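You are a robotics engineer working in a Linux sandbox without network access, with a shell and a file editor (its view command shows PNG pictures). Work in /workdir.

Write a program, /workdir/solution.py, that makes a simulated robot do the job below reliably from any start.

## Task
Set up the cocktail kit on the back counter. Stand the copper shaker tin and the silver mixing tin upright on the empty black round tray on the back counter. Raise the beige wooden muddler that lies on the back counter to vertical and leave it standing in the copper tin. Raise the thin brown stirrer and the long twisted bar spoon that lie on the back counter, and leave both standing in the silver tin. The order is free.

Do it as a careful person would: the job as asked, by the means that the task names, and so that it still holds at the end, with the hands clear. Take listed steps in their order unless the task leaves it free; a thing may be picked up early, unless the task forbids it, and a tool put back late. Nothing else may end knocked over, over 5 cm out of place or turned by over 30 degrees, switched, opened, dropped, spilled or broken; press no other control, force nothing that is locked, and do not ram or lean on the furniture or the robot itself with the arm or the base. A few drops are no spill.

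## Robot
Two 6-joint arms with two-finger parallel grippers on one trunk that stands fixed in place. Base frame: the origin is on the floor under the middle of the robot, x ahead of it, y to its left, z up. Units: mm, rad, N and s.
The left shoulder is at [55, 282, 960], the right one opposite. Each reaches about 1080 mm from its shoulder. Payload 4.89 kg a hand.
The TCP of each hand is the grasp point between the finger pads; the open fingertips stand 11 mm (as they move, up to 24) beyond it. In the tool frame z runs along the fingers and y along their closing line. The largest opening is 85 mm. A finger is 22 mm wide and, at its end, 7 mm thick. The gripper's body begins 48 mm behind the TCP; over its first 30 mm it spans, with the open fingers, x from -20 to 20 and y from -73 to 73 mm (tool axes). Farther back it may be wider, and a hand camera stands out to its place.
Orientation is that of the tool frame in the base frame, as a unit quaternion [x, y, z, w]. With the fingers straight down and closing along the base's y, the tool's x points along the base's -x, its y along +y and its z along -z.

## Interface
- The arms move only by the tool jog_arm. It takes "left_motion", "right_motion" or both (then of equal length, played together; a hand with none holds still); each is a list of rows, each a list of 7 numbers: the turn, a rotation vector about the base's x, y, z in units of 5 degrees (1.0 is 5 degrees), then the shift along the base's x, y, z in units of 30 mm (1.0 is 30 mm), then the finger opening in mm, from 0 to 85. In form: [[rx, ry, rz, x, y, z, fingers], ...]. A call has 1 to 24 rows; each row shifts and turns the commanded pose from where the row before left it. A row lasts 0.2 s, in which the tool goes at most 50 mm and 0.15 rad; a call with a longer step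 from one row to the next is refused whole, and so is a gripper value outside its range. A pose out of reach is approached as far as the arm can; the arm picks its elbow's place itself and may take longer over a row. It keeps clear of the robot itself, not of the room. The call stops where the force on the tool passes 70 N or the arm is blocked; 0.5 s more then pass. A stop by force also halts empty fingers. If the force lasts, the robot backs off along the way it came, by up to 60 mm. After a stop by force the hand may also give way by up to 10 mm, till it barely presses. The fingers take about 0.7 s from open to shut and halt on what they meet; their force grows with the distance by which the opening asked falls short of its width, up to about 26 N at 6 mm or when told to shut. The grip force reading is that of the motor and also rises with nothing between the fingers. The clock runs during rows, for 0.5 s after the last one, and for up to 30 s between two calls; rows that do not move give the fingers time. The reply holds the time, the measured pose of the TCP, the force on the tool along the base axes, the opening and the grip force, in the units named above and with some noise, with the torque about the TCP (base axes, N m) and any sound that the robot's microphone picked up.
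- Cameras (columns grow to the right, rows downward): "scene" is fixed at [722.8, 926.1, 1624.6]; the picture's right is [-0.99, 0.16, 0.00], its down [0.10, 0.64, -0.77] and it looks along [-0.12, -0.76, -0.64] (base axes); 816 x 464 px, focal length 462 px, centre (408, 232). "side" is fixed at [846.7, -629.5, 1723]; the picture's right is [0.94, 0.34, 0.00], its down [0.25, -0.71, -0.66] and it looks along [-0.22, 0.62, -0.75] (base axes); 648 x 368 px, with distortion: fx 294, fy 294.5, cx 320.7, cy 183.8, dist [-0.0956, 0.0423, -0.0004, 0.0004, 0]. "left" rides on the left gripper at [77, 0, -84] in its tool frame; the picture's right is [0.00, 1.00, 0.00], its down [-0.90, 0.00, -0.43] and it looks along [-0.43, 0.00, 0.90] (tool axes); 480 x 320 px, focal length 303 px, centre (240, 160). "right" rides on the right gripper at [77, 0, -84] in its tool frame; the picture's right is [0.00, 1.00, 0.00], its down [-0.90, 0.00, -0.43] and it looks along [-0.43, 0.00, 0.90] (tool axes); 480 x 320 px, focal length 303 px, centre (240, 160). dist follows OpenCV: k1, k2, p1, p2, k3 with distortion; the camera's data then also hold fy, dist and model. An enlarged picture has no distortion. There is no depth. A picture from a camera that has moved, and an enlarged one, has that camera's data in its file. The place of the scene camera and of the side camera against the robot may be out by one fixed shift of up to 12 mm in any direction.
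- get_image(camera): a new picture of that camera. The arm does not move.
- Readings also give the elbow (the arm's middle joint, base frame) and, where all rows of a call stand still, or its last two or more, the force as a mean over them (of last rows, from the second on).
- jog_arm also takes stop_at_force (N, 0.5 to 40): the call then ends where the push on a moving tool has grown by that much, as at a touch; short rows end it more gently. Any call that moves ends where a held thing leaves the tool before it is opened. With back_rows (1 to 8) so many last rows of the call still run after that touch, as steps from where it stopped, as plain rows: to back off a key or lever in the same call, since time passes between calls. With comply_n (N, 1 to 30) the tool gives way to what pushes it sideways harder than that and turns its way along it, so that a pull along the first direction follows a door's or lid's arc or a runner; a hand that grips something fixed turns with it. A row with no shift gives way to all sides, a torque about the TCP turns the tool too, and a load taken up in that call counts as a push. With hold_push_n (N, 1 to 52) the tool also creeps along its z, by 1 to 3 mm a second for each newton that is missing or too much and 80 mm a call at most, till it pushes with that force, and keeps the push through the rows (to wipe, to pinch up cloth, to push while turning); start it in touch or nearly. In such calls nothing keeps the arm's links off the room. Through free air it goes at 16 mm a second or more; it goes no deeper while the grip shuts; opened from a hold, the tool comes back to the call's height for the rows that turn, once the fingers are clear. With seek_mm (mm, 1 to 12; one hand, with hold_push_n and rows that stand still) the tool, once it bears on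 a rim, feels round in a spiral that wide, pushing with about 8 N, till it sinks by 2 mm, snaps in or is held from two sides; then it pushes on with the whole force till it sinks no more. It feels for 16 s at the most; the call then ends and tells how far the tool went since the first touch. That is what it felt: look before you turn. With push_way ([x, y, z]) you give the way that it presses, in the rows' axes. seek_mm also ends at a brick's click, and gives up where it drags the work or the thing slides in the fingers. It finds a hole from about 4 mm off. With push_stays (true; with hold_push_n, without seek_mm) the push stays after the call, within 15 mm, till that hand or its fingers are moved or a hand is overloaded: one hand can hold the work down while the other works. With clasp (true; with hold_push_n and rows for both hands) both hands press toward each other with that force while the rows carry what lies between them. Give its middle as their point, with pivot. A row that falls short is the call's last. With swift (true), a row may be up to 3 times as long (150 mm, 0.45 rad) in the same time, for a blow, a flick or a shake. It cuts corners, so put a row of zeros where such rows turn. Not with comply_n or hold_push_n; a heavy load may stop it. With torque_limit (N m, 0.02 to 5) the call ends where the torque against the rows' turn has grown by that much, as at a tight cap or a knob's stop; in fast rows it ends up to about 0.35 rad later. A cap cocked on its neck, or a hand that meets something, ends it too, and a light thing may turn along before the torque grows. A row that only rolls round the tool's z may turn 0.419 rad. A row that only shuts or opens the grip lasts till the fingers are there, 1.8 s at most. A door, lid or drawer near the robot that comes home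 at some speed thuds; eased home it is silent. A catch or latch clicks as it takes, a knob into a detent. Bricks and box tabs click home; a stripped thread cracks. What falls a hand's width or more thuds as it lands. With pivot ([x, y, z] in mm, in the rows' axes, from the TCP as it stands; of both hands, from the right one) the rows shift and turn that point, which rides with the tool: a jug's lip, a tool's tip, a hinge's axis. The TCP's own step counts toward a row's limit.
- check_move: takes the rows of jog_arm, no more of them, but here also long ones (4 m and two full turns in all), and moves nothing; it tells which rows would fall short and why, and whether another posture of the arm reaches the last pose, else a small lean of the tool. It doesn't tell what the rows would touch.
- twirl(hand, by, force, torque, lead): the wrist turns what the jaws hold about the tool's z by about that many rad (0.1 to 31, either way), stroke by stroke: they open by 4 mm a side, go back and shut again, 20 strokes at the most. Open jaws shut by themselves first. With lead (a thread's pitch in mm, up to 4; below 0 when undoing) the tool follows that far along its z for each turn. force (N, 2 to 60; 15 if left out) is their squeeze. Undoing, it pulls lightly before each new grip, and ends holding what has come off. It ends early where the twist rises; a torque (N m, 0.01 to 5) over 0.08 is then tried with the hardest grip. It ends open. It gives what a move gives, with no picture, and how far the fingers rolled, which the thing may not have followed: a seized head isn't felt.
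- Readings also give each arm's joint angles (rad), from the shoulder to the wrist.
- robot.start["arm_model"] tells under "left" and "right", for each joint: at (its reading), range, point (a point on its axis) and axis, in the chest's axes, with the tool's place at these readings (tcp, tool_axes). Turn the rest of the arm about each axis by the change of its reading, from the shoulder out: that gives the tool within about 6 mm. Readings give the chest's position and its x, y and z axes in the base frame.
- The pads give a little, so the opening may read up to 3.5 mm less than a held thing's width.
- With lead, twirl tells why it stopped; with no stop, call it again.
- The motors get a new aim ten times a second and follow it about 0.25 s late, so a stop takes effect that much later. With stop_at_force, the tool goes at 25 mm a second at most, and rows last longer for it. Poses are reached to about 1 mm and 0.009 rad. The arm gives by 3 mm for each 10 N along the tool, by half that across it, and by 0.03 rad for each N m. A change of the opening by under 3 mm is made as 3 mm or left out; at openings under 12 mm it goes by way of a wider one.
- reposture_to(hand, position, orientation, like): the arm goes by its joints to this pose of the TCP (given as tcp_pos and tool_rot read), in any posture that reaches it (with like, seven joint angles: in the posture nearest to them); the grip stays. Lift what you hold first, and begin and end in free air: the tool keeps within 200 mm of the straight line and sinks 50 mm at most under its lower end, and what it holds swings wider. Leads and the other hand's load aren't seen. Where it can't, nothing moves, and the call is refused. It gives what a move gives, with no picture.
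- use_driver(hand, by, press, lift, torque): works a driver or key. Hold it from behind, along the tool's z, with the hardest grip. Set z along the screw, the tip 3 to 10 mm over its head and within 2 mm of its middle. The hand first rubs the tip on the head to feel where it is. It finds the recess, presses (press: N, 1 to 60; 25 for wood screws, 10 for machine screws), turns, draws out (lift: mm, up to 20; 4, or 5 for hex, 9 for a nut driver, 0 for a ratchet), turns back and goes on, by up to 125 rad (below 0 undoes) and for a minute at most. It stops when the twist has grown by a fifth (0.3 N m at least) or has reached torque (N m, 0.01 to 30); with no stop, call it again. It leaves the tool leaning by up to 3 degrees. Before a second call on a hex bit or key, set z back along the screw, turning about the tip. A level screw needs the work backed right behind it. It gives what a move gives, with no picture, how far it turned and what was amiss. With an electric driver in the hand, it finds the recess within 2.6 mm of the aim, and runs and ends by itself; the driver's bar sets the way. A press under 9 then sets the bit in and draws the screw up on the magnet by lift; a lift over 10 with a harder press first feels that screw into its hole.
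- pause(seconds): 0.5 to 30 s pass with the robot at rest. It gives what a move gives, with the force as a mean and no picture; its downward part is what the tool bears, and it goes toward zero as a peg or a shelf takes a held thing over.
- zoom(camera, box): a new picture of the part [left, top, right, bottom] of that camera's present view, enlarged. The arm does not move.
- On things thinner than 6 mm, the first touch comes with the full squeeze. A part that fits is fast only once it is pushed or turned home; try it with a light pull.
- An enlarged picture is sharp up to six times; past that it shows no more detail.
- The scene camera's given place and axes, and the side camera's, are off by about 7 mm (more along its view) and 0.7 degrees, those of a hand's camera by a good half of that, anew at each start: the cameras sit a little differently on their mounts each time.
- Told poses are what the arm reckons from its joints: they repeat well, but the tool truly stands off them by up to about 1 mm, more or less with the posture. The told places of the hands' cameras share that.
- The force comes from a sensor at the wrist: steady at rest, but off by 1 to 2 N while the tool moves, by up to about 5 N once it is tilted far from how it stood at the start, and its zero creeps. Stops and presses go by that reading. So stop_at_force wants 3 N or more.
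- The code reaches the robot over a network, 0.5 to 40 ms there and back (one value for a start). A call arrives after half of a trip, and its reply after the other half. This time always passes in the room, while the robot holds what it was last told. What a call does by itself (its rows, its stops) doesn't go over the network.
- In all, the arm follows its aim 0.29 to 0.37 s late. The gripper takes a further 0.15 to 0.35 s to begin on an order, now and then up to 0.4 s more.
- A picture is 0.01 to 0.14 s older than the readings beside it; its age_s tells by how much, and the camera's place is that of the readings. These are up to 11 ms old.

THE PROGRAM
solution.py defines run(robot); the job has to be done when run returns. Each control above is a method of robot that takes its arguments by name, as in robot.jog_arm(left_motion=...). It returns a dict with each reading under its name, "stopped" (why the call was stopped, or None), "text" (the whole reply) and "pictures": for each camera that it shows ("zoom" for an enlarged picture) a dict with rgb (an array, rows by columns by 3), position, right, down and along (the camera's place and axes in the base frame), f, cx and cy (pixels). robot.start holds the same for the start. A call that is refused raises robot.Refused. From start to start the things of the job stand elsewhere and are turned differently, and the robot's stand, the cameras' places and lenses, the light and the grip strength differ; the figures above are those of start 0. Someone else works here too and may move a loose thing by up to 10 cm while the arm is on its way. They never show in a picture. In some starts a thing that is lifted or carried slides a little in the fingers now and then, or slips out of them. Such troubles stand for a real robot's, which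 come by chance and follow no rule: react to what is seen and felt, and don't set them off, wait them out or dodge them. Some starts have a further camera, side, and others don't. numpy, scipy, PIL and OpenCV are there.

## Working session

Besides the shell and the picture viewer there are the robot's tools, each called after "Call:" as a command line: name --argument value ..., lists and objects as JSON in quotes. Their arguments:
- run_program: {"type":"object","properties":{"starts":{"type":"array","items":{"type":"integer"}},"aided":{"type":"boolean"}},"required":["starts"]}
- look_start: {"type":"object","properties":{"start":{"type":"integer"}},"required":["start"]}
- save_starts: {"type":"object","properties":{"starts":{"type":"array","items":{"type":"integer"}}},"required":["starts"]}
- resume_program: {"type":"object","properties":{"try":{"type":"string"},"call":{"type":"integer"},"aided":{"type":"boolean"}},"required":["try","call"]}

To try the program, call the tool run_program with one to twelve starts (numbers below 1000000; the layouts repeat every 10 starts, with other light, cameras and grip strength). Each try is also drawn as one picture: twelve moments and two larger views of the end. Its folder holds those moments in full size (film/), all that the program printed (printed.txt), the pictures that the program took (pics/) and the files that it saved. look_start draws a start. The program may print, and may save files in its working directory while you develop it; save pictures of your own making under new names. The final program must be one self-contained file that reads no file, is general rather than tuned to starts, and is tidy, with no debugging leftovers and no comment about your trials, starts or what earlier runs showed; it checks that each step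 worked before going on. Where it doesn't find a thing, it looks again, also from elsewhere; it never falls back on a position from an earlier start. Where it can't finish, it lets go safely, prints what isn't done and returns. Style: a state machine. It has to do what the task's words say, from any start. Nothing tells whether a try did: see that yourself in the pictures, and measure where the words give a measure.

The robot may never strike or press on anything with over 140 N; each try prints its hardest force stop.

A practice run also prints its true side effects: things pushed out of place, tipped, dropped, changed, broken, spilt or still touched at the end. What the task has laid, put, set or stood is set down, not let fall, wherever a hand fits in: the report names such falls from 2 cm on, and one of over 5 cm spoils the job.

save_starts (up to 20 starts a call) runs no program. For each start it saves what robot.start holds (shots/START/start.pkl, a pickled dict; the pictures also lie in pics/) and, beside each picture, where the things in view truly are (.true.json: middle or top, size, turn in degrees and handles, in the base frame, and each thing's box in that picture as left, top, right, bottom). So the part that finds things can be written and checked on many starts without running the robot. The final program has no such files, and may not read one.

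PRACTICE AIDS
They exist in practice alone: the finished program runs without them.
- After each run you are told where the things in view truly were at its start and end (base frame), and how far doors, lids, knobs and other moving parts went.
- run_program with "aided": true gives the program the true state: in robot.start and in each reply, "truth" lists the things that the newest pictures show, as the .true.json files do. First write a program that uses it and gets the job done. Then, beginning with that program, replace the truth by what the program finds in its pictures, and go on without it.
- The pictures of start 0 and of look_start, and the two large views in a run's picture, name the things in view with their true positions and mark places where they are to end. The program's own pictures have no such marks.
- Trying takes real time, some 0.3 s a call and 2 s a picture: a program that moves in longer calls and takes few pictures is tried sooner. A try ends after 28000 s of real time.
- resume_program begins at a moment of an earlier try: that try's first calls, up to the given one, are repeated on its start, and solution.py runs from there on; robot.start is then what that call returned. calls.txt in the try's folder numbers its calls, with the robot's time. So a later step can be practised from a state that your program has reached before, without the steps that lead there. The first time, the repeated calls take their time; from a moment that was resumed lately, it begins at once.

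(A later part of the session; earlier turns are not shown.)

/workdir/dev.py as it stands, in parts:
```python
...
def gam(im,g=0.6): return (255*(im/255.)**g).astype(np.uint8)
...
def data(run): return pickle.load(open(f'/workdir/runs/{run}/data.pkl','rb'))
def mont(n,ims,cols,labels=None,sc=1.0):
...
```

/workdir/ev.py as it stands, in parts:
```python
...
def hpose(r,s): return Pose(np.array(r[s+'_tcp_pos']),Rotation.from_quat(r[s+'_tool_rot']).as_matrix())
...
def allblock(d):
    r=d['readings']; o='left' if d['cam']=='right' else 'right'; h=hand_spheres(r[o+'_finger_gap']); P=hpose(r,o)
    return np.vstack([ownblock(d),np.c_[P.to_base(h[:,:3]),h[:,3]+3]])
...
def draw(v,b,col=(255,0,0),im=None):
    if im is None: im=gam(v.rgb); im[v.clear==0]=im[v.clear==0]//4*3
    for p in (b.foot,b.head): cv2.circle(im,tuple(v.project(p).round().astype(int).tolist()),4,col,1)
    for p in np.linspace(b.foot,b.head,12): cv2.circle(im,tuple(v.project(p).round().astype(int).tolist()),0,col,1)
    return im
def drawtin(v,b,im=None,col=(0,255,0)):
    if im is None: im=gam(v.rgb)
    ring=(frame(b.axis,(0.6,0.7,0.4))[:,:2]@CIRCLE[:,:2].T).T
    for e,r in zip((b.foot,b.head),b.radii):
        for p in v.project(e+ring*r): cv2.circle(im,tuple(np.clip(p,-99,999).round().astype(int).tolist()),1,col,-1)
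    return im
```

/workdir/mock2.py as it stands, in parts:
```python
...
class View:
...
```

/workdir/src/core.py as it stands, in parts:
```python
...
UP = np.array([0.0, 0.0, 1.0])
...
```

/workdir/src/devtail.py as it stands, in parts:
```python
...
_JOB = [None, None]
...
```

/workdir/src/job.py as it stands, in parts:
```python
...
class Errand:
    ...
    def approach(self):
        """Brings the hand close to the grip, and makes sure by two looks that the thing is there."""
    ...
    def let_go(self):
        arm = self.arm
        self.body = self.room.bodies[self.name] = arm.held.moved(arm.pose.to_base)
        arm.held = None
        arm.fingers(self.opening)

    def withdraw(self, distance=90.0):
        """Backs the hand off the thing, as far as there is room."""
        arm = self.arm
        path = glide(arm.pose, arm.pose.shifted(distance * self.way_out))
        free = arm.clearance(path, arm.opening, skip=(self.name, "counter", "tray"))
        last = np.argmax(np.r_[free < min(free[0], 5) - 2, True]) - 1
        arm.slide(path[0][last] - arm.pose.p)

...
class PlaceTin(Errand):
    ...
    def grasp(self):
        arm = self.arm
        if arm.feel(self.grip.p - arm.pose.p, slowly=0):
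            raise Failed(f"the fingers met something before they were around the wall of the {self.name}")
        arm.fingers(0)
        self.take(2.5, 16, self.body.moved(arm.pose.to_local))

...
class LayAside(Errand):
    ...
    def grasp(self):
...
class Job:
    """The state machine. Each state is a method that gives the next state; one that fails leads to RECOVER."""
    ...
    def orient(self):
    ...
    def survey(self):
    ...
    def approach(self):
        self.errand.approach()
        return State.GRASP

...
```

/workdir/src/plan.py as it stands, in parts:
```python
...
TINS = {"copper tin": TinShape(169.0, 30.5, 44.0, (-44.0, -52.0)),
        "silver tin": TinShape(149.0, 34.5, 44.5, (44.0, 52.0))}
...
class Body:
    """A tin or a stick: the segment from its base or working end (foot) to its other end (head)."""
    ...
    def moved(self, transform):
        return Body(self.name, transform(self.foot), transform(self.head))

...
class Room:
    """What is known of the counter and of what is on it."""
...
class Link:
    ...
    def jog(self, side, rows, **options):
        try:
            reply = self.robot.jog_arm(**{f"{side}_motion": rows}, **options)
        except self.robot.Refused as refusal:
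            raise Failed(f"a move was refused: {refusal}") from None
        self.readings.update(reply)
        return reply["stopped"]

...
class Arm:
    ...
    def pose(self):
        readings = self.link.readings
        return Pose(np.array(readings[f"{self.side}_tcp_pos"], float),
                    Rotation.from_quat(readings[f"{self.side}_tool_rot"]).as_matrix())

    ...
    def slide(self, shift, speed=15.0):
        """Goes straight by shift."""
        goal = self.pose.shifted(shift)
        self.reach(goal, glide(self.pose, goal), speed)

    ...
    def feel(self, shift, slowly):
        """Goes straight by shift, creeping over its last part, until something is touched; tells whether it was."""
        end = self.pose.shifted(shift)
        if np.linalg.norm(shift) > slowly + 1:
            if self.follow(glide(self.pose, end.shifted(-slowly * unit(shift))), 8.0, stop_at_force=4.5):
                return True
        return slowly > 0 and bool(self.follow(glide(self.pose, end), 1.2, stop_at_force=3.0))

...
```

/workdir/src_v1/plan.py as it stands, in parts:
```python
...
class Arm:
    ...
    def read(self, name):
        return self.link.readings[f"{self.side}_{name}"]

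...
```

```bash
cd /workdir; grep -n -E "^==|FAILED|find_(stand|fall|tray|stick|again|held)" runs/008_start16/log.txt | cut -c1-150 | sed -n '1,175p'
```

```text
1:== ORIENT None
5:== SURVEY None
15:      find_tray [ 709.   -270.75]
16:      find_standing_tin 0.66/1.0 cop [616, -9, 900]->[616, -9, 1069] 0.6s
17:      find_standing_tin 0.51/1.0 sil [760, -25, 900]->[760, -25, 1049] 0.6s
22:      find_stick_on_counter mud [551, 69, 912]->[652, 247, 912]
27:      find_stick_on_counter bar [719, 602, 903]->[666, 317, 903]
32:      find_stick_on_counter sti [687, 198, 902]->[840, 123, 902]
33:== CHOOSE None
34:== APPROACH ('PlaceTin', 'copper tin', 'right')
37:      find_standing_tin 0.56/1.0 cop [615, -8, 900]->[615, -8, 1069] 0.1s
38:      find_again cop [615, -8, 900]->[615, -8, 1069]
41:      find_standing_tin 0.51/1.0 cop [615, -8, 900]->[615, -8, 1069] 0.1s
42:      find_again cop [615, -8, 900]->[615, -8, 1069]
43:== GRASP ('PlaceTin', 'copper tin', 'right')
46:== CARRY ('PlaceTin', 'copper tin', 'right')
49:      find_held_tin 0.51/1.0 cop [617, -6, 960]->[616, -8, 1129] 0.4s
52:      find_held_tin 0.52/1.0 cop [664, -324, 962]->[664, -323, 1131] 0.4s
53:      find_tray [ 711.25 -274.  ]
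54:== SET_DOWN ('PlaceTin', 'copper tin', 'right')
59:== CHECK ('PlaceTin', 'copper tin', 'right')
62:      find_standing_tin 0.60/1.0 cop [662, -323, 905]->[662, -323, 1074] 0.1s
63:      find_again cop [662, -323, 905]->[662, -323, 1074]
64:== CHOOSE None
65:== APPROACH ('PlaceTin', 'silver tin', 'right')
68:      find_standing_tin 0.58/1.0 sil [761, -25, 900]->[761, -25, 1049] 0.1s
69:      find_again sil [761, -25, 900]->[761, -25, 1049]
72:      find_standing_tin 0.37/1.0 sil [826, 34, 900]->[826, 34, 1049] 0.1s
73:      find_again sil [826, 34, 900]->[826, 34, 1049]
74:FAILED the silver tin has been moved
75:== RECOVER ('PlaceTin', 'silver tin', 'right')
77:== SURVEY None
86:      find_tray [ 710.5 -271. ]
87:      find_standing_tin 0.66/1.0 cop [662, -323, 905]->[662, -323, 1074] 0.5s
88:      find_standing_tin 0.51/1.0 sil [825, 33, 900]->[825, 33, 1049] 0.5s
93:      find_stick_on_counter mud [550, 69, 912]->[652, 247, 912]
98:      find_stick_on_counter bar [719, 600, 903]->[666, 315, 903]
103:      find_stick_on_counter sti [686, 199, 902]->[840, 123, 902]
104:== CHOOSE None
105:== APPROACH ('PlaceTin', 'silver tin', 'right')
108:      find_standing_tin 0.58/1.0 sil [826, 34, 900]->[826, 34, 1049] 0.1s
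109:      find_again sil [826, 34, 900]->[826, 34, 1049]
112:      find_standing_tin 0.57/1.0 sil [826, 33, 900]->[826, 33, 1049] 0.1s
113:      find_again sil [826, 33, 900]->[826, 33, 1049]
114:== GRASP ('PlaceTin', 'silver tin', 'right')
117:== CARRY ('PlaceTin', 'silver tin', 'right')
120:      find_held_tin 0.47/1.0 sil [826, 34, 960]->[826, 35, 1109] 0.4s
123:      find_held_tin 0.49/1.0 sil [755, -219, 963]->[756, -220, 1112] 0.4s
124:      find_tray [ 711.25 -272.  ]
125:== SET_DOWN ('PlaceTin', 'silver tin', 'right')
130:== CHECK ('PlaceTin', 'silver tin', 'right')
133:      find_standing_tin 0.52/1.0 sil [755, -218, 905]->[755, -218, 1054] 0.1s
134:      find_again sil [755, -218, 905]->[755, -218, 1054]
135:== CHOOSE None
136:== APPROACH ('StandStick', 'stirrer', 'left')
140:      find_again sti [685, 199, 902]->[839, 124, 902]
143:      find_again sti [685, 199, 902]->[839, 124, 902]
144:== GRASP ('StandStick', 'stirrer', 'left')
152:== CARRY ('StandStick', 'stirrer', 'left')
157:      find_standing_tin 0.52/1.0 sil [756, -219, 905]->[756, -219, 1054] 0.1s
158:      find_again sil [756, -219, 905]->[756, -219, 1054]
159:      find_held_stick 0.91/1.0 sti [735, -208, 1112]->[784, -235, 1273] 0.0s
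160:== SET_DOWN ('StandStick', 'stirrer', 'left')
164:== CHECK ('StandStick', 'stirrer', 'left')
167:      find_standing_tin 0.50/1.0 sil [756, -219, 905]->[756, -219, 1054] 0.1s
168:      find_again sil [756, -219, 905]->[756, -219, 1054]
169:      find_stick_in_tin 0.83/1.0 sti [765, -184, 908]->[797, -234, 1068] 0.2s
170:== CHOOSE None
171:== APPROACH ('StandStick', 'muddler', 'left')
175:      find_again mud [551, 71, 912]->[653, 248, 912]
178:      find_again mud [551, 71, 912]->[654, 248, 912]
179:== GRASP ('StandStick', 'muddler', 'left')
184:== CARRY ('StandStick', 'muddler', 'left')
189:      find_standing_tin 0.54/1.0 cop [664, -324, 905]->[664, -324, 1074] 0.1s
190:      find_again cop [664, -324, 905]->[664, -324, 1074]
191:      find_held_stick 0.49/1.0 mud [584, -280, 1154]->[660, -322, 1340] 0.0s
192:FAILED there is no room to put the muddler into the copper tin
193:== RECOVER ('StandStick', 'muddler', 'left')
199:== SURVEY None
210:      find_tray [ 711.25 -270.5 ]
211:      find_standing_tin 0.18/1.0 cop [730, -221, 905]->[730, -221, 1074] 0.6s
212:      find_fallen_tin 0.57/1.0 cop [714, -316, 934]->[654, -159, 944] 8.5s
213:      find_standing_tin 0.17/1.0 sil [561, -411, 900]->[561, -411, 1049] 0.6s
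214:      find_fallen_tin 0.40/1.0 sil [684, -281, 963]->[632, -143, 944] 9.7s
219:      find_stick_on_counter mud [626, -61, 912]->[680, 136, 912]
224:      find_stick_on_counter bar [718, 600, 903]->[666, 315, 903]
229:      find_stick_on_counter None
235:      find_tray [ 712.   -270.75]
236:      find_standing_tin 0.15/1.0 cop [737, -230, 905]->[737, -230, 1074] 0.8s
237:      find_fallen_tin 0.60/1.0 cop [716, -317, 930]->[655, -160, 944] 11.7s
238:      find_standing_tin 0.16/1.0 sil [874, 743, 900]->[874, 743, 1049] 0.8s
239:      find_fallen_tin 0.38/1.0 sil [658, 543, 975]->[513, 543, 943] 11.4s
246:      find_stick_on_counter mud [625, -63, 912]->[680, 135, 912]
253:      find_stick_on_counter bar [719, 600, 903]->[665, 315, 903]
260:      find_stick_on_counter None
265:      find_tray [ 712. -271.]
266:      find_standing_tin 0.15/1.0 cop [737, -230, 905]->[737, -230, 1074] 1.1s
267:      find_fallen_tin 0.60/1.0 cop [716, -317, 931]->[655, -160, 944] 16.4s
268:      find_standing_tin 0.14/1.0 sil [562, -411, 900]->[562, -411, 1049] 1.1s
269:      find_fallen_tin 0.34/1.0 sil [693, -192, 945]->[544, -192, 944] 15.9s
278:      find_stick_on_counter mud [626, -62, 912]->[680, 135, 912]
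287:      find_stick_on_counter bar [718, 600, 903]->[666, 315, 903]
296:      find_stick_on_counter None
297:== CHOOSE None
298:== APPROACH ('PlaceTin', 'silver tin', 'right')
302:      find_fallen_tin 0.31/1.0 sil [751, -177, 943]->[604, -197, 956] 0.4s
303:      find_again sil [751, -177, 943]->[604, -197, 956]
304:FAILED there is no room to grip the silver tin
305:== RECOVER ('PlaceTin', 'silver tin', 'right')
307:== SURVEY None
316:      find_tray [ 710.5  -269.75]
317:      find_standing_tin 0.19/1.0 cop [729, -221, 905]->[729, -221, 1074] 0.6s
318:      find_fallen_tin 0.57/1.0 cop [714, -316, 935]->[653, -159, 946] 8.2s
319:      find_standing_tin 0.17/1.0 sil [668, -205, 905]->[668, -205, 1054] 0.6s
320:      find_fallen_tin 0.47/1.0 sil [668, -226, 980]->[524, -228, 943] 8.0s
325:      find_stick_on_counter mud [626, -61, 912]->[679, 136, 912]
330:      find_stick_on_counter bar [719, 600, 903]->[667, 315, 903]
335:      find_stick_on_counter None
341:      find_tray [ 711.25 -270.75]
342:      find_standing_tin 0.14/1.0 cop [738, -231, 905]->[738, -231, 1074] 0.8s
343:      find_fallen_tin 0.60/1.0 cop [716, -317, 931]->[655, -160, 945] 11.9s
344:      find_standing_tin 0.17/1.0 sil [869, 738, 900]->[869, 738, 1049] 0.8s
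345:      find_fallen_tin 0.38/1.0 sil [658, 570, 979]->[513, 568, 947] 11.5s
352:      find_stick_on_counter mud [626, -62, 912]->[680, 135, 912]
359:      find_stick_on_counter bar [718, 599, 903]->[666, 314, 903]
366:      find_stick_on_counter None
371:      find_tray [ 712. -271.]
372:      find_standing_tin 0.14/1.0 cop [738, -231, 905]->[738, -231, 1074] 1.1s
373:      find_fallen_tin 0.60/1.0 cop [716, -317, 931]->[655, -160, 945] 15.7s
374:      find_standing_tin 0.13/1.0 sil [563, 714, 900]->[563, 714, 1049] 1.1s
375:      find_fallen_tin 0.35/1.0 sil [693, -192, 945]->[544, -191, 944] 15.5s
384:      find_stick_on_counter mud [626, -62, 912]->[680, 135, 912]
393:      find_stick_on_counter bar [717, 601, 903]->[667, 315, 903]
402:      find_stick_on_counter None
403:== CHOOSE None
404:== APPROACH ('PlaceTin', 'silver tin', 'right')
408:      find_fallen_tin 0.19/1.0 sil [699, -131, 933]->[576, -205, 973] 0.3s
409:FAILED the silver tin is not seen where it should be
410:== RECOVER ('PlaceTin', 'silver tin', 'right')
412:== SURVEY None
421:      find_tray [ 709.   -269.75]
422:      find_standing_tin 0.19/1.0 cop [730, -221, 905]->[730, -221, 1074] 0.6s
423:      find_fallen_tin 0.57/1.0 cop [715, -317, 932]->[655, -159, 944] 8.4s
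424:      find_standing_tin 0.18/1.0 sil [561, -410, 900]->[561, -410, 1049] 0.6s
425:      find_fallen_tin 0.40/1.0 sil [682, -282, 963]->[631, -143, 944] 7.9s
430:      find_stick_on_counter mud [626, -61, 912]->[680, 136, 912]
435:      find_stick_on_counter bar [719, 601, 903]->[666, 316, 903]
440:      find_stick_on_counter None
446:      find_tray [ 712.  -271.5]
447:      find_standing_tin 0.15/1.0 cop [738, -231, 905]->[738, -231, 1074] 0.6s
448:      find_fallen_tin 0.61/1.0 cop [715, -317, 932]->[655, -160, 944] 8.6s
449:      find_standing_tin 0.15/1.0 sil [808, 669, 900]->[808, 669, 1049] 0.6s
450:      find_fallen_tin 0.38/1.0 sil [658, 538, 983]->[512, 537, 951] 8.9s
457:      find_stick_on_counter mud [626, -63, 912]->[680, 135, 912]
464:      find_stick_on_counter bar [719, 600, 903]->[666, 315, 903]
471:      find_stick_on_counter None
476:      find_tray [ 712. -271.]
477:      find_standing_tin 0.15/1.0 cop [738, -231, 905]->[738, -231, 1074] 0.9s
478:      find_fallen_tin 0.61/1.0 cop [716, -316, 930]->[655, -160, 944] 12.4s
479:      find_standing_tin 0.15/1.0 sil [560, -410, 900]->[560, -410, 1049] 0.9s
480:      find_fallen_tin 0.34/1.0 sil [692, -196, 945]->[543, -196, 944] 12.8s
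489:      find_stick_on_counter mud [626, -63, 912]->[680, 135, 912]
498:      find_stick_on_counter bar [719, 601, 903]->[666, 316, 903]
507:      find_stick_on_counter None
508:== CHOOSE None
509:== APPROACH ('PlaceTin', 'silver tin', 'right')
513:      find_fallen_tin 0.30/1.0 sil [746, -185, 943]->[599, -204, 956] 0.3s
514:      find_again sil [746, -185, 943]->[599, -204, 956]
515:FAILED there is no room to grip the silver tin
516:== RECOVER ('PlaceTin', 'silver tin', 'right')
518:== SURVEY None
527:      find_tray [ 709.75 -269.75]
528:      find_standing_tin 0.19/1.0 cop [730, -221, 905]->[730, -221, 1074] 0.5s
529:      find_fallen_tin 0.57/1.0 cop [714, -317, 934]->[654, -159, 944] 6.4s
530:      find_standing_tin 0.18/1.0 sil [561, -410, 900]->[561, -410, 1049] 0.4s
```

View /workdir/runs/008_start16/film.png

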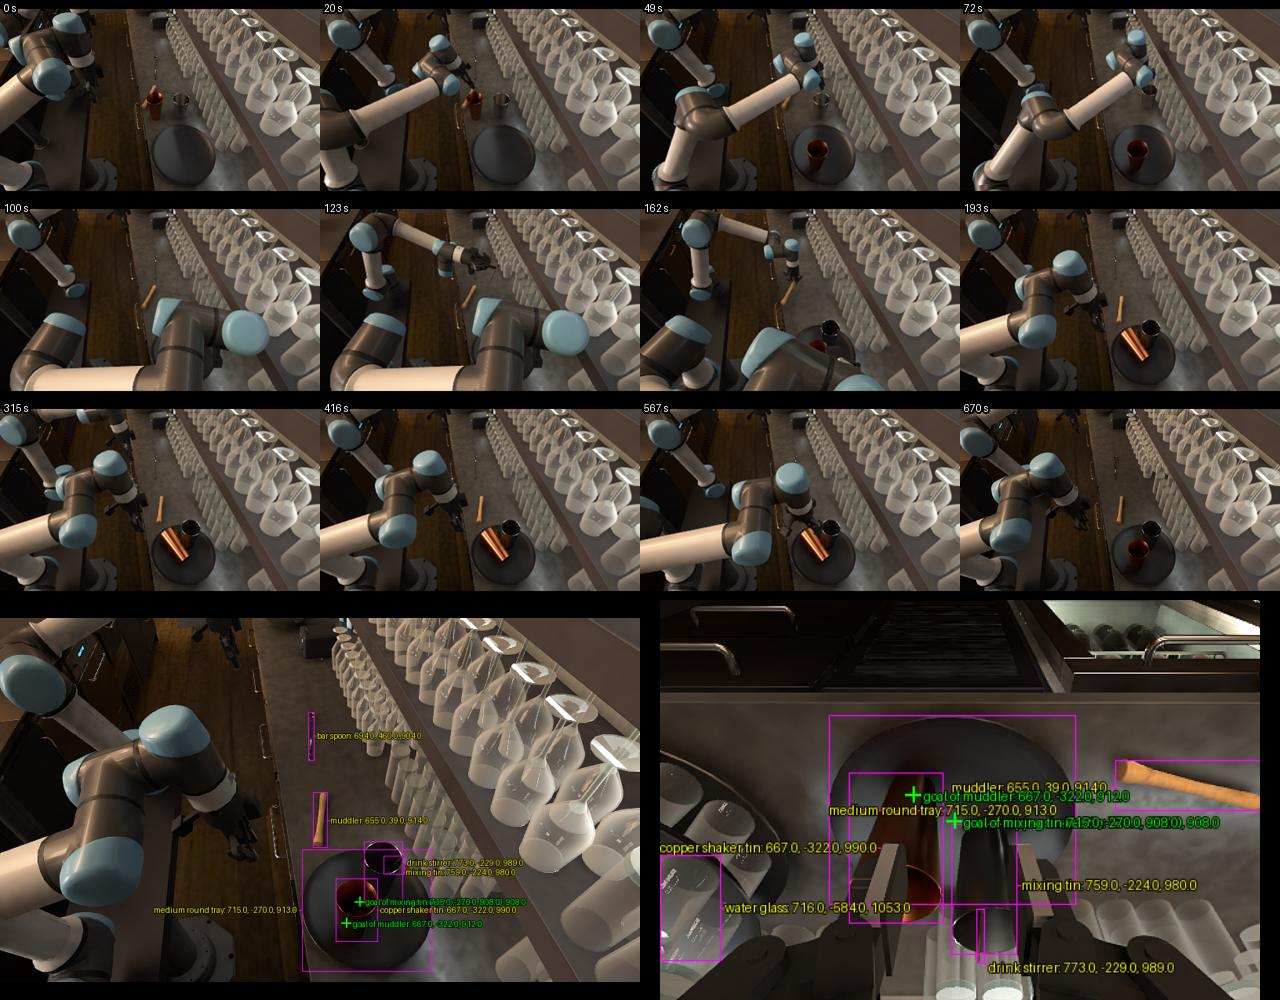

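```bash
cd /workdir; sed -n '179,200p' runs/008_start16/log.txt | cut -c1-200; tail -60 runs/008_start16/log.txt | cut -c1-170
cat >> ev.py <<'E'
exec(open('/workdir/src/job.py').read())
def rec(d):
    """View, room and held bodies of a dev-build record"""
    r=d['readings']; s=d['cam']; p=dict(d['pic']); p['position']=p['position']+hpose(r,s).R@d['err']
    v=View(p,allblock(d)); v.rgb=p['rgb']; v.pic=p
    room=Room(d['front'],d['tray'],{n:Body(n,*b) for n,b in d['bodies'].items()})
    v.room=room; v.held={sd:Body(*b).moved(hpose(r,sd).to_base) for sd,b in d['held'].items()}; v.hand={sd:hpose(r,sd) for sd in ('left','right')}
    return v
def pics(run,idx,name='a',cols=3,sc=1.0):
    D=data(run); ims=[]
    for i in idx:
        v=rec(D[i]); im=gam(v.rgb)
        for b in [*v.room.bodies.values(),*v.held.values()]: (drawtin(v,b,im) if b.name in TINS else draw(v,b,im=im))
        ims.append(im)
    mont(name,ims,cols,[f"{i} {D[i]['state']} {D[i]['cur']}" for i in idx],sc)
E
python3 -c "
from ev import *
pics('008_start16',[22,25,26,27,28,30])"
```

```text
== GRASP ('StandStick', 'muddler', 'left')
  154.3 l 5 feel [646.1, 235.5, 928.0] F [-0.4, 0.1, 1.0] gap 50.4   
  157.0 l 9 feel [646.3, 235.3, 920.2] F [-0.5, 0.2, 1.3] gap 50.4 stopped in row 9 (left hand): the force on the tool changed by as much as was asked; the c  
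  157.9 l 1  [646.2, 235.4, 923.1] F [-1.1, 0.2, 0.4] gap 50.4   
  159.8 l 3  [646.2, 235.4, 923.4] F [-1.1, 0.2, 1.2] gap 22.4   
== CARRY ('StandStick', 'muddler', 'left')
  161.5 l 5  [645.8, 235.6, 963.4] F [-1.3, 0.2, -0.5] gap 22.4   
  167.3 l 21  [674.4, 27.6, 1319.5] F [1.8, 1.2, -3.8] gap 22.4   
  170.8 l 14  [652.6, -318.1, 1321.9] F [1.5, 1.5, -2.9] gap 22.4   
  pic 28 right
      find_standing_tin 0.54/1.0 cop [664, -324, 905]->[664, -324, 1074] 0.1s
      find_again cop [664, -324, 905]->[664, -324, 1074]
      find_held_stick 0.49/1.0 mud [584, -280, 1154]->[660, -322, 1340] 0.0s
FAILED there is no room to put the muddler into the copper tin
== RECOVER ('StandStick', 'muddler', 'left')
  175.7 l 14  [714.1, -114.5, 1126.2] F [-0.3, 0.2, -1.3] gap 22.4   
  179.1 l 13  [677.9, 118.5, 957.4] F [-0.9, -1.4, 0.0] gap 22.4   
  181.3 l 5 feel [677.0, 118.9, 925.7] F [-0.5, -0.7, 2.2] gap 22.4 stopped in row 5 (left hand): the force on the tool changed by as much as was asked; the c  
  183.2 l 3  [677.0, 118.9, 925.7] F [-0.8, -0.8, 0.9] gap 50.0   
  185.8 l 9  [677.3, 118.4, 1015.6] F [-0.7, -0.8, 0.6] gap 50.0   
== SURVEY None
  190.1 r 14  [524.8, -259.4, 1240.6] F [1.4, 0.6, 0.1] gap 85.2   
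      find_lying_stick 0.27/0.6 bar [761, -84, 903]->[951, -303, 903] 0.2s
      find_lying_stick 0.12/0.5 bar [627, -136, 903]->[472, -381, 903] 0.2s
      find_stick_on_counter bar [719, 600, 903]->[665, 315, 903]
      find_lying_stick 0.01/0.2 sti [412, 411, 902]->[582, 430, 902] 0.1s
      find_lying_stick 0.07/0.9 sti [607, -186, 907]->[690, -336, 907] 0.1s
      find_lying_stick 0.11/0.4 sti [688, -126, 907]->[788, -265, 907] 0.2s
      find_lying_stick 0.42/0.6 sti [800, -278, 902]->[918, -402, 902] 0.1s
      find_lying_stick 0.63/0.3 sti [822, -194, 902]->[985, -142, 902] 0.1s
      find_lying_stick 0.13/0.9 sti [758, -250, 907]->[829, -406, 907] 0.1s
      find_stick_on_counter sti [800, -278, 902]->[918, -402, 902]
== CHOOSE None
== APPROACH ('PlaceTin', 'copper tin', 'right')
  606.0 l 13  [524.7, 460.2, 1240.2] F [-0.8, 0.1, -0.1] gap 85.2   
  609.3 r 13  [568.5, -171.6, 1106.8] F [-0.8, 0.3, -0.3] gap 85.2   
  612.4 r 12  [605.2, -98.0, 994.2] F [0.6, 0.0, -0.6] gap 85.2   
  pic 62 right
      find_fallen_tin 0.56/1.0 cop [722, -318, 938]->[658, -162, 950] 0.3s
      find_again cop [722, -318, 938]->[658, -162, 950]
  615.0 r 2  [623.3, -135.1, 993.4] F [0.4, 0.2, -0.7] gap 36.4   
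  pic 63 right
      find_fallen_tin 0.52/1.0 cop [722, -319, 937]->[658, -163, 951] 0.3s
      find_again cop [722, -319, 937]->[658, -163, 951]
== GRASP ('PlaceTin', 'copper tin', 'right')
  618.1 r 7 feel [644.7, -181.2, 986.5] F [0.6, 0.4, -0.5] gap 36.4   
  620.0 r 3  [645.1, -181.2, 986.2] F [0.5, 0.2, -0.6] gap 6.4   
== CARRY ('PlaceTin', 'copper tin', 'right')
  622.4 r 8  [644.9, -181.5, 1048.0] F [0.4, 0.6, -3.2] gap 6.8   
  pic 64 right
      find_held_tin 0.28/1.0 cop [713, -320, 989]->[659, -162, 1016] 0.4s
  626.8 r 16  [650.6, -228.9, 1082.6] F [-0.8, 0.9, -2.4] gap 5.6   
  630.7 r 16  [658.5, -282.0, 1121.3] F [2.2, 1.5, -2.7] gap 5.2   
  pic 65 right
      find_held_tin 0.54/1.0 cop [712, -315, 972]->[663, -323, 1133] 0.4s
      find_tray None
== SET_DOWN ('PlaceTin', 'copper tin', 'right')
  635.9 r 20  [629.1, -308.6, 1121.0] F [1.2, 1.2, -2.9] gap 5.2   
  638.6 r 6 feel [628.9, -308.5, 1073.5] F [0.7, 0.4, -2.2] gap 5.2   
  641.9 r 20 feel [628.7, -308.9, 1060.8] F [0.9, 0.2, -2.5] gap 5.2 stopped in row 14 (right hand): the force on the tool changed by as much as was asked; the  
  643.6 r 3  [628.7, -309.0, 1060.9] F [0.9, 0.0, -0.8] gap 36.0   
== CHECK ('PlaceTin', 'copper tin', 'right')
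  646.1 r 9  [629.1, -309.1, 1151.2] F [0.8, 0.5, -1.0] gap 36.0   
  pic 66 right
      find_standing_tin 0.60/1.0 cop [667, -324, 905]->[667, -324, 1074] 0.1s
      find_again cop [667, -324, 905]->[667, -324, 1074]
== CHOOSE None
== APPROACH ('PlaceTin', 'silver tin', 'left')
  651.0 r 12  [525.0, -259.6, 1239.5] F [1.2, 0.7, -0.5] gap 36.0   
  654.7 l 15  [475.9, 476.0, 1094.7] F [-0.2, 1.4, -0.4] gap 85.2   
  658.2 l 14  [430.5, 490.0, 960.5] F [0.3, 0.7, -1.9] gap 85.2   
  pic 67 left
      find_fallen_tin 0.30/1.0 sil [613, 539, 998]->[475, 535, 941] 0.4s
      find_again sil [613, 539, 998]->[475, 535, 941]
FAILED there is no room to grip the silver tin
== RECOVER ('PlaceTin', 'silver tin', 'left')
  661.6 l 9  [386.1, 486.6, 951.5] F [0.7, 1.1, -1.6] gap 85.2   
FAILED the left arm did not get to [342. 484. 944.]: None
== FINISH None
  665.3 l 15  [426.9, 472.4, 1099.2] F [-0.3, 1.4, -0.8] gap 85.2   
  668.9 l 14  [465.2, 459.7, 1240.1] F [-0.6, 0.6, -0.2] gap 85.2   
  670.0 r 2  [465.0, -260.4, 1240.1] F [1.4, 0.9, -0.5] gap 36.0   
```

View /workdir/v/a.png

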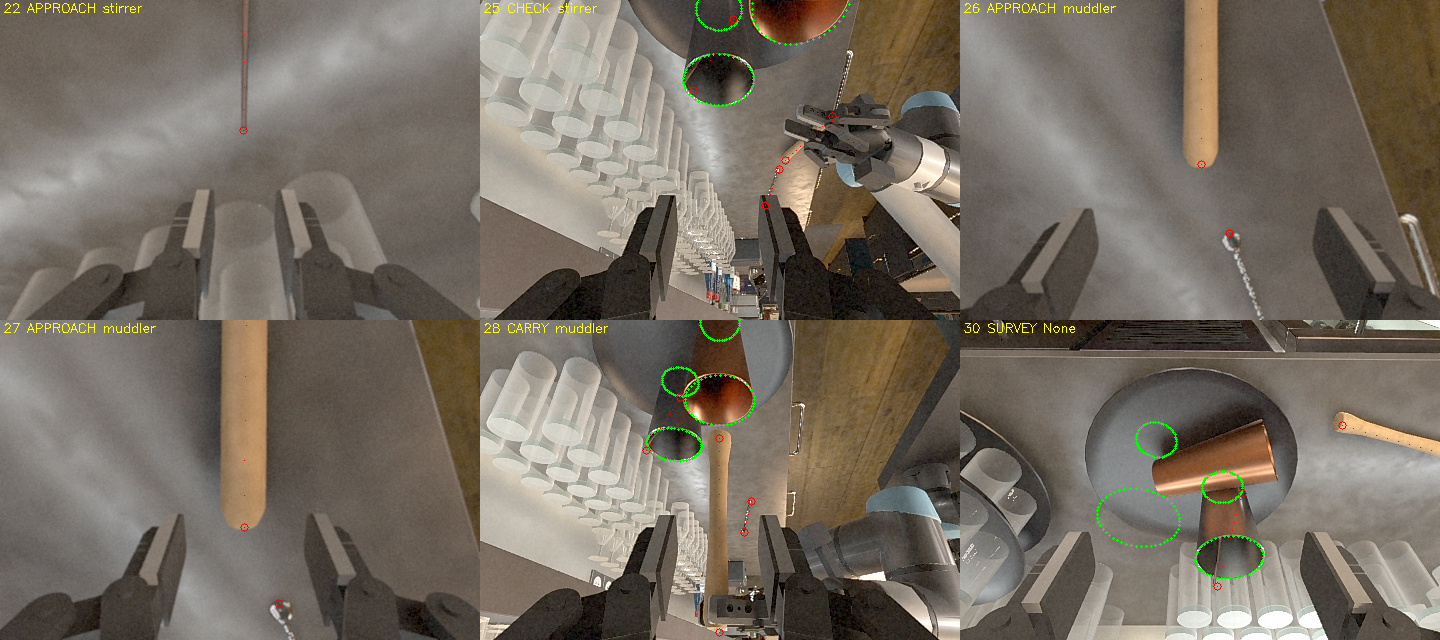

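```bash
cd /workdir; for s in 14 17 18 19; do echo "#### $s"; grep -B7 -A3 FAILED runs/008_start$s/log.txt | cut -c1-150; done; grep -h -E "find_held_stick" runs/008_start*/log.txt | cut -c1-100
```

```text
#### 14
  182.9 l 3  [640.6, 200.0, 924.8] F [0.0, -0.2, 1.1] gap 18.7   
  184.4 l 3  [640.6, 199.6, 924.8] F [0.4, -1.2, 2.5] gap 14.0   
  185.7 l 3  [639.9, 199.6, 924.5] F [1.4, -1.2, 2.3] gap 10.4   
  188.1 l 3  [640.0, 200.0, 924.4] F [0.8, -1.0, 2.2] gap 5.7   
  189.8 l 3  [639.9, 199.9, 924.3] F [0.4, 0.4, 2.3] gap 3.9   
== CARRY ('StandStick', 'bar spoon', 'left')
  191.3 l 5  [639.9, 200.2, 964.2] F [0.1, 0.2, -0.1] gap 0.0 stopped in row 5 (left hand): the held thing left the tool; the commanded pose is now th
FAILED the bar spoon slipped out of the fingers
== RECOVER ('StandStick', 'bar spoon', 'left')
  193.7 l 9  [639.9, 200.3, 1054.9] F [0.2, 0.1, -0.7] gap 0.0   
== SURVEY None
--
  224.4 l 13  [585.4, 330.5, 1126.5] F [0.0, 0.5, -0.3] gap 85.3   
  227.7 l 13  [640.3, 202.0, 1013.7] F [0.0, 0.5, 0.1] gap 85.3   
  pic 30 left
      find_again bar [831, 230, 903]->[544, 187, 903]
  229.4 l 5  [637.8, 201.3, 963.6] F [0.0, 0.3, -0.4] gap 27.6   
  pic 31 left
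      find_again bar [810, 227, 903]->[523, 184, 903]
FAILED the bar spoon has been moved
== RECOVER ('StandStick', 'bar spoon', 'left')
  231.9 l 9  [637.4, 201.3, 1054.5] F [0.2, 0.3, -0.5] gap 27.6   
== SURVEY None
--
  262.5 l 13  [588.8, 323.7, 1121.3] F [0.1, 0.6, 0.7] gap 85.3   
  265.6 l 12  [643.0, 199.6, 1013.5] F [0.2, 0.2, 0.1] gap 85.3   
  pic 36 left
      find_again bar [832, 229, 903]->[545, 187, 903]
  267.3 l 5  [638.7, 200.8, 963.4] F [0.3, 0.4, 0.5] gap 27.3   
  pic 37 left
      find_again bar [806, 224, 903]->[519, 186, 903]
FAILED the bar spoon has been moved
== RECOVER ('StandStick', 'bar spoon', 'left')
  269.8 l 9  [638.7, 200.7, 1053.9] F [0.5, 0.3, 0.1] gap 27.3   
== SURVEY None
--
  311.2 l 3  [638.8, 200.5, 924.6] F [0.2, 0.0, 1.4] gap 18.5   
  312.8 l 3  [638.6, 200.0, 924.7] F [0.4, -1.1, 2.9] gap 14.8   
  314.3 l 3  [638.5, 199.6, 924.7] F [-0.1, -0.8, 3.3] gap 9.9   
  316.6 l 3  [638.4, 200.1, 924.7] F [0.2, -1.2, 2.7] gap 5.7   
  318.4 l 3  [638.3, 200.0, 924.6] F [0.2, -0.2, 3.3] gap 3.9   
== CARRY ('StandStick', 'bar spoon', 'left')
  319.9 l 5  [637.9, 200.1, 963.9] F [-0.2, 0.7, 0.0] gap 0.0 stopped in row 5 (left hand): the held thing left the tool; the commanded pose is now th
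FAILED the bar spoon slipped out of the fingers
== RECOVER ('StandStick', 'bar spoon', 'left')
  322.4 l 9  [637.9, 200.1, 1054.3] F [0.0, 0.6, 0.0] gap 0.0   
== SURVEY None
#### 17
  pic 6 right
      find_standing_tin 0.51/1.0 cop [600, -18, 900]->[600, -18, 1069] 0.1s
      find_again cop [600, -18, 900]->[600, -18, 1069]
  21.1 r 2  [583.4, 25.8, 1110.9] F [-0.6, 0.4, 0.5] gap 36.4   
  pic 7 right
      find_standing_tin 0.45/1.0 cop [620, 48, 900]->[620, 48, 1069] 0.1s
      find_again cop [620, 48, 900]->[620, 48, 1069]
FAILED the copper tin has been moved
== RECOVER ('PlaceTin', 'copper tin', 'right')
  23.7 r 9  [581.9, 32.8, 1200.6] F [-0.5, -0.3, 0.2] gap 36.4   
== SURVEY None
--
  150.9 l 5 feel [534.5, 159.5, 927.0] F [0.2, -0.1, 0.6] gap 50.4   
  153.1 l 8 feel [534.4, 159.5, 920.6] F [0.5, -0.4, 0.7] gap 50.4 stopped in row 8 (left hand): the force on the tool changed by as much as was asked
  154.0 l 1  [534.4, 159.5, 923.9] F [0.3, 0.2, 0.5] gap 50.4   
  155.8 l 3  [534.4, 159.6, 924.1] F [0.5, 0.2, 0.7] gap 22.3   
== CARRY ('StandStick', 'muddler', 'left')
  157.5 l 5  [533.7, 159.5, 963.9] F [0.7, 0.4, -1.1] gap 22.3   
  162.7 l 20  [626.9, 28.7, 1307.4] F [-1.2, 0.5, 0.8] gap 0.0 stopped in row 19 (left hand): the held thing left the tool; the commanded pose is now 
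FAILED the muddler slipped out of the fingers
== RECOVER ('StandStick', 'muddler', 'left')
  165.1 l 9  [626.9, 29.1, 1397.8] F [-1.8, -0.1, 1.1] gap 0.0   
== SURVEY None
#### 18
  183.6 l 3  [710.1, 539.0, 923.4] F [0.1, 0.1, 1.8] gap 18.3   
  185.0 l 3  [710.1, 538.9, 923.5] F [0.2, -0.1, 1.0] gap 14.5   
  186.4 l 3  [709.9, 539.1, 923.5] F [-0.7, 0.5, 3.2] gap 10.7   
  188.0 l 3  [709.7, 538.4, 923.4] F [-0.9, 1.0, 2.8] gap 5.5   
  189.6 l 3  [710.6, 538.3, 923.3] F [0.5, 0.1, 0.6] gap 4.1   
== CARRY ('StandStick', 'bar spoon', 'left')
  191.2 l 5  [710.3, 538.3, 962.8] F [0.2, -0.3, 0.0] gap 4.1   
FAILED the left arm has no room at [ 684.   44. 1304.]
== RECOVER ('StandStick', 'bar spoon', 'left')
  194.3 l 12  [712.8, 601.7, 968.4] F [0.4, -0.3, 0.1] gap 4.1   
  196.3 l 5 feel [713.3, 601.7, 933.6] F [0.4, 0.1, 0.4] gap 4.1   
#### 19
  182.2 l 3  [661.2, 477.2, 923.8] F [-0.2, -0.3, 1.3] gap 18.4   
  184.5 l 3  [661.6, 477.1, 923.9] F [1.6, -0.2, 2.9] gap 13.9   
  185.8 l 3  [661.6, 477.1, 923.9] F [0.4, -0.3, 3.1] gap 9.5   
  188.2 l 3  [661.2, 477.0, 923.8] F [0.0, -0.2, 2.3] gap 4.1   
  194.3 l 3  [661.2, 477.0, 923.8] F [-0.3, -0.2, 2.7] gap 4.1   
== CARRY ('StandStick', 'bar spoon', 'left')
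  195.8 l 5  [661.2, 477.2, 963.1] F [-0.2, -0.4, -0.3] gap 0.0 stopped in row 5 (left hand): the held thing left the tool; the commanded pose is now 
FAILED the bar spoon slipped out of the fingers
== RECOVER ('StandStick', 'bar spoon', 'left')
  198.2 l 9  [660.8, 477.2, 1053.6] F [-0.1, -0.3, -0.9] gap 0.0   
== SURVEY None
      find_held_stick 0.83/1.0 sti [668, -283, 1112]->[708, -305, 1277] 0.0s
      find_held_stick 0.70/1.0 mud [582, -398, 1131]->[586, -400, 1336] 0.0s
      find_held_stick 0.89/1.0 bar [670, -285, 1113]->[712, -308, 1399] 0.0s
      find_held_stick 0.77/1.0 sti [717, -133, 1113]->[749, -151, 1280] 0.0s
      find_held_stick 0.85/1.0 mud [639, -242, 1132]->[642, -244, 1337] 0.0s
      find_held_stick 0.86/1.0 bar [714, -138, 1112]->[753, -160, 1399] 0.0s
      find_held_stick 0.86/1.0 bar [724, -143, 1112]->[741, -151, 1402] 0.0s
      find_held_stick 0.82/1.0 sti [681, -204, 1113]->[731, -231, 1274] 0.0s
      find_held_stick 0.78/1.0 mud [615, -319, 1132]->[615, -319, 1337] 0.0s
      find_held_stick 0.90/1.0 bar [692, -209, 1112]->[725, -227, 1400] 0.0s
      find_held_stick 0.90/1.0 sti [719, -211, 1112]->[749, -229, 1279] 0.0s
      find_held_stick 0.84/1.0 mud [638, -331, 1132]->[632, -326, 1336] 0.0s
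      find_held_stick 0.88/1.0 bar [720, -214, 1112]->[758, -235, 1399] 0.0s
      find_held_stick 0.85/1.0 sti [738, -158, 1112]->[769, -175, 1280] 0.0s
      find_held_stick 0.75/1.0 mud [659, -265, 1132]->[666, -269, 1336] 0.0s
      find_held_stick 0.90/1.0 bar [737, -157, 1113]->[774, -177, 1400] 0.0s
      find_held_stick 0.91/1.0 sti [735, -208, 1112]->[784, -235, 1273] 0.0s
      find_held_stick 0.49/1.0 mud [584, -280, 1154]->[660, -322, 1340] 0.0s
      find_held_stick 0.86/1.0 sti [695, -215, 1108]->[733, -236, 1274] 0.0s
      find_held_stick 0.85/1.0 sti [684, -210, 1113]->[735, -238, 1274] 0.0s
      find_held_stick 0.83/1.0 mud [621, -331, 1132]->[616, -329, 1337] 0.0s
      find_held_stick 0.88/1.0 bar [699, -221, 1112]->[716, -231, 1402] 0.0s
      find_held_stick 0.68/1.0 sti [738, -207, 1113]->[779, -229, 1277] 0.0s
      find_held_stick 0.58/1.0 mud [663, -319, 1132]->[669, -323, 1337] 0.0s
      find_held_stick 0.75/1.0 bar [755, -215, 1112]->[754, -214, 1402] 0.0s
      find_held_stick 0.89/1.0 sti [692, -212, 1109]->[727, -231, 1275] 0.0s
      find_held_stick 0.81/1.0 mud [631, -331, 1133]->[615, -322, 1337] 0.0s
      find_held_stick 0.83/1.0 mud [621, -324, 1132]->[614, -320, 1337] 0.0s
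      find_held_stick 0.86/1.0 bar [698, -212, 1111]->[723, -227, 1400] 0.0s
      find_held_stick 0.89/1.0 bar [695, -226, 1112]->[709, -235, 1401] 0.0s
      find_held_stick 0.86/1.0 sti [748, -134, 1112]->[790, -158, 1277] 0.0s
      find_held_stick 0.82/1.0 mud [677, -247, 1132]->[678, -249, 1337] 0.0s
      find_held_stick 0.89/1.0 bar [759, -145, 1112]->[777, -154, 1402] 0.0s
```

```bash
cd /workdir; cat > src/exp2.py <<'E'

class Probe(LayAside):
    station=195; pitch=90
    def holds(self): return [(0, self.station, 0, self.pitch)]
    def has_moved(self, body): return False
def run(robot):
    j=Job(robot); _JOB[:]=j,'X'; j.orient(); j.survey(); arm=j.left; out=[]
    for st,pitch in [(195,90),(170,90),(145,90),(195,80),(170,80)]*3:
        Probe.station,Probe.pitch=st,pitch
        try:
            e=Probe(arm,'bar spoon'); e.approach(); e.grasp(); z=arm.pose.p[2]; g=arm.gap
            try:
                arm.slide(40*UP,10); arm.link.jog('left',[[0.]*7]*15); g2=arm.gap
                arm.feel(-44*UP,slowly=14); dz=arm.pose.p[2]-z; e.let_go(); res='%.1f/%.1f/%.0f'%(g,g2,dz)
            except Failed as f:
                res='%.1f/LOST'%g; arm.held=None; j.room.bodies['bar spoon']=e.body
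            e.withdraw()
        except Failed as f:
            res=str(f)[:20]; arm.held=None; j.survey()
        out.append(f'{st},{pitch}:{res}')
    print(*out)
E
cat src/core.py src/plan.py src/vision.py src/job.py src/devtail.py src/exp2.py > solution.py; python3 -c "
from ev import *
pics('008_start14',[30,31,36,37],cols=2)"
```

```text
(no output)
```

View /workdir/v/a.png

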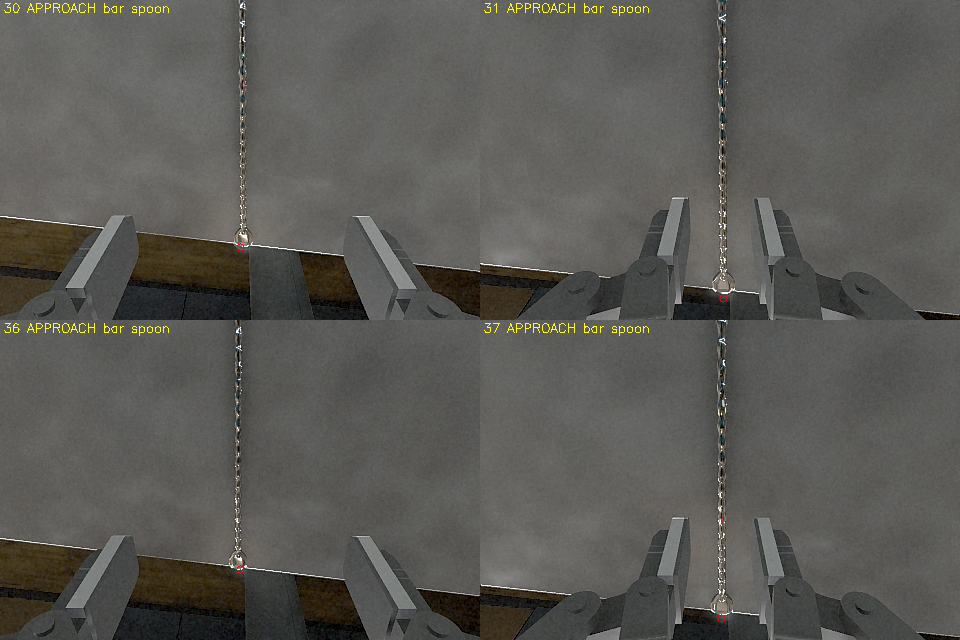

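Call:
run_program --starts '[14,19,12,13,11,20]' --aided true

```text
start 14: the program ran to its end; ended at 481 s after 267 calls; force stops 0; side effects: none; picture: runs/009_start14/film.png
truly, at the start (base frame, mm): copper shaker tin middle [626.0, 28.0, 985.0], turned -64.0 degrees; medium round tray middle [680.0, -273.0, 913.0], turned -3.0 degrees; mixing tin middle [772.0, 9.0, 975.0], turned -135.0 degrees; muddler middle [585.0, 434.0, 914.0], turned 108.0 degrees; drink stirrer middle [784.0, 352.0, 902.0], turned 64.0 degrees; bar spoon middle [690.0, 209.0, 904.0], turned 9.0 degrees
truly, at the end (base frame, mm): 
195,90:4.4/3.9/0 170,90:3.9/3.9/0 145,90:3.9/3.9/0 195,80:3.9/3.9/0 170,80:3.9/3.9/0 195,90:3.9/3.9/0 170,90:the bar spoon is not 145,90:3.9/3.9/-0 195,80:the bar spoon is not 170,80:3.9/3.9/0 195,90:3.9/3.9/-0 170,90:3.9/3.9/0 145,90:3.9/3.9/0 195,80:3.9/3.9/0 170,80:3.9/3.9/0

start 19: the program ran to its end; ended at 463 s after 255 calls; force stops 0; side effects: none; picture: runs/009_start19/film.png
truly, at the start (base frame, mm): copper shaker tin middle [615.0, -31.0, 985.0], turned 98.0 degrees; medium round tray middle [665.0, -270.0, 913.0], turned -90.0 degrees; mixing tin middle [747.0, 10.0, 975.0], turned -73.0 degrees; muddler middle [545.0, 355.0, 914.0], turned 69.0 degrees; drink stirrer middle [600.0, 150.0, 902.0], turned -162.0 degrees; bar spoon middle [659.0, 432.0, 904.0], turned -93.0 degrees
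truly, at the end (base frame, mm): 
195,90:4.1/4.1/0 170,90:4.1/4.1/0 145,90:4.1/4.1/-0 195,80:4.1/4.1/0 170,80:4.1/4.1/0 195,90:4.1/4.1/0 170,90:4.1/4.1/0 145,90:4.1/4.1/0 195,80:4.1/4.1/-0 170,80:4.1/4.1/0 195,90:4.1/LOST 170,90:4.1/4.1/0 145,90:4.1/LOST 195,80:4.1/4.1/-0 170,80:4.1/LOST

start 12: the program ran to its end; ended at 490 s after 265 calls; force stops 0; side effects: none; picture: runs/009_start12/film.png
truly, at the start (base frame, mm): copper shaker tin middle [631.0, 52.0, 985.0], turned 164.0 degrees; medium round tray middle [693.0, -197.0, 913.0], turned 94.0 degrees; mixing tin middle [811.0, 114.0, 975.0], turned 167.0 degrees; muddler middle [597.0, 396.0, 914.0], turned 94.0 degrees; drink stirrer middle [799.0, 312.0, 902.0], turned 81.0 degrees; bar spoon middle [710.0, 300.0, 904.0], turned -90.0 degrees
truly, at the end (base frame, mm): 
195,90:4.0/4.0/-0 170,90:4.0/4.0/0 145,90:4.0/4.0/0 195,80:4.0/4.0/-0 170,80:4.0/4.0/0 195,90:4.0/4.0/-0 170,90:4.0/4.0/0 145,90:4.0/4.0/0 195,80:4.0/4.0/0 170,80:4.0/4.0/-0 195,90:4.0/4.0/0 170,90:4.0/4.0/0 145,90:4.0/4.0/0 195,80:4.0/4.0/0 170,80:4.0/4.0/0

start 13: the program ran to its end; ended at 491 s after 265 calls; force stops 0; side effects: none; picture: runs/009_start13/film.png
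truly, at the start (base frame, mm): copper shaker tin middle [598.0, 28.0, 985.0], turned -42.0 degrees; medium round tray middle [665.0, -270.0, 913.0], turned -90.0 degrees; mixing tin middle [762.0, 122.0, 975.0], turned 7.0 degrees; muddler middle [537.0, 236.0, 914.0], turned 106.0 degrees; drink stirrer middle [745.0, 360.0, 902.0], turned 116.0 degrees; bar spoon middle [643.0, 398.0, 904.0], turned -90.0 degrees
truly, at the end (base frame, mm): 
195,90:3.9/3.9/0 170,90:3.9/3.9/-0 145,90:3.9/3.9/0 195,80:3.9/3.9/0 170,80:3.9/3.9/0 195,90:3.9/3.9/0 170,90:3.9/3.9/0 145,90:3.9/3.9/0 195,80:3.9/3.9/-0 170,80:3.9/3.9/-0 195,90:3.9/3.9/0 170,90:3.9/3.9/-0 145,90:3.9/3.9/0 195,80:3.9/3.9/-0 170,80:3.9/3.9/0

start 11: the program ran to its end; ended at 465 s after 265 calls; force stops 0; side effects: none; picture: runs/009_start11/film.png
truly, at the start (base frame, mm): copper shaker tin middle [567.0, 70.0, 985.0], turned -124.0 degrees; medium round tray middle [636.0, -351.0, 913.0], turned 3.0 degrees; mixing tin middle [704.0, 16.0, 975.0], turned 77.0 degrees; muddler middle [581.0, 267.0, 914.0], turned -94.0 degrees; drink stirrer middle [721.0, 320.0, 902.0], turned 84.0 degrees; bar spoon middle [660.0, 250.0, 904.0], turned -90.0 degrees; wine glass middle [866.0, 305.0, 1430.0], turned -37.0 degrees; wine glass middle [865.0, 391.0, 1430.0], turned -40.0 degrees; wine glass middle [866.0, 218.0, 1430.0], turned -119.0 degrees
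truly, at the end (base frame, mm): 
195,90:4.0/4.0/-0 170,90:4.0/4.0/-0 145,90:4.0/4.0/0 195,80:4.0/4.0/-0 170,80:4.0/4.0/0 195,90:4.0/4.0/0 170,90:4.0/4.0/0 145,90:4.0/4.0/0 195,80:4.0/4.0/0 170,80:4.0/4.0/0 195,90:4.0/4.0/0 170,90:4.0/4.0/0 145,90:4.0/4.0/-0 195,80:4.0/4.0/0 170,80:4.0/4.0/0

start 20: the program ran to its end; ended at 481 s after 265 calls; force stops 0; side effects: none; picture: runs/009_start20/film.png
truly, at the start (base frame, mm): copper shaker tin middle [686.0, 96.0, 985.0], turned -62.0 degrees; medium round tray middle [724.0, -199.0, 913.0], turned 91.0 degrees; mixing tin middle [831.0, 54.0, 975.0], turned -70.0 degrees; muddler middle [704.0, 299.0, 914.0], turned 74.0 degrees; drink stirrer middle [853.0, 281.0, 902.0], turned 70.0 degrees; bar spoon middle [624.0, 421.0, 904.0], turned -96.0 degrees
truly, at the end (base frame, mm): 
195,90:4.0/4.0/0 170,90:4.0/4.0/-0 145,90:4.0/4.0/-0 195,80:4.0/4.0/0 170,80:4.0/4.0/-0 195,90:4.0/4.0/-0 170,90:4.0/4.0/-0 145,90:4.0/4.0/0 195,80:4.0/4.0/-0 170,80:4.0/4.0/0 195,90:4.0/4.0/0 170,90:4.0/4.0/-0 145,90:4.0/4.0/0 195,80:4.0/4.0/-0 170,80:4.0/4.0/0
```

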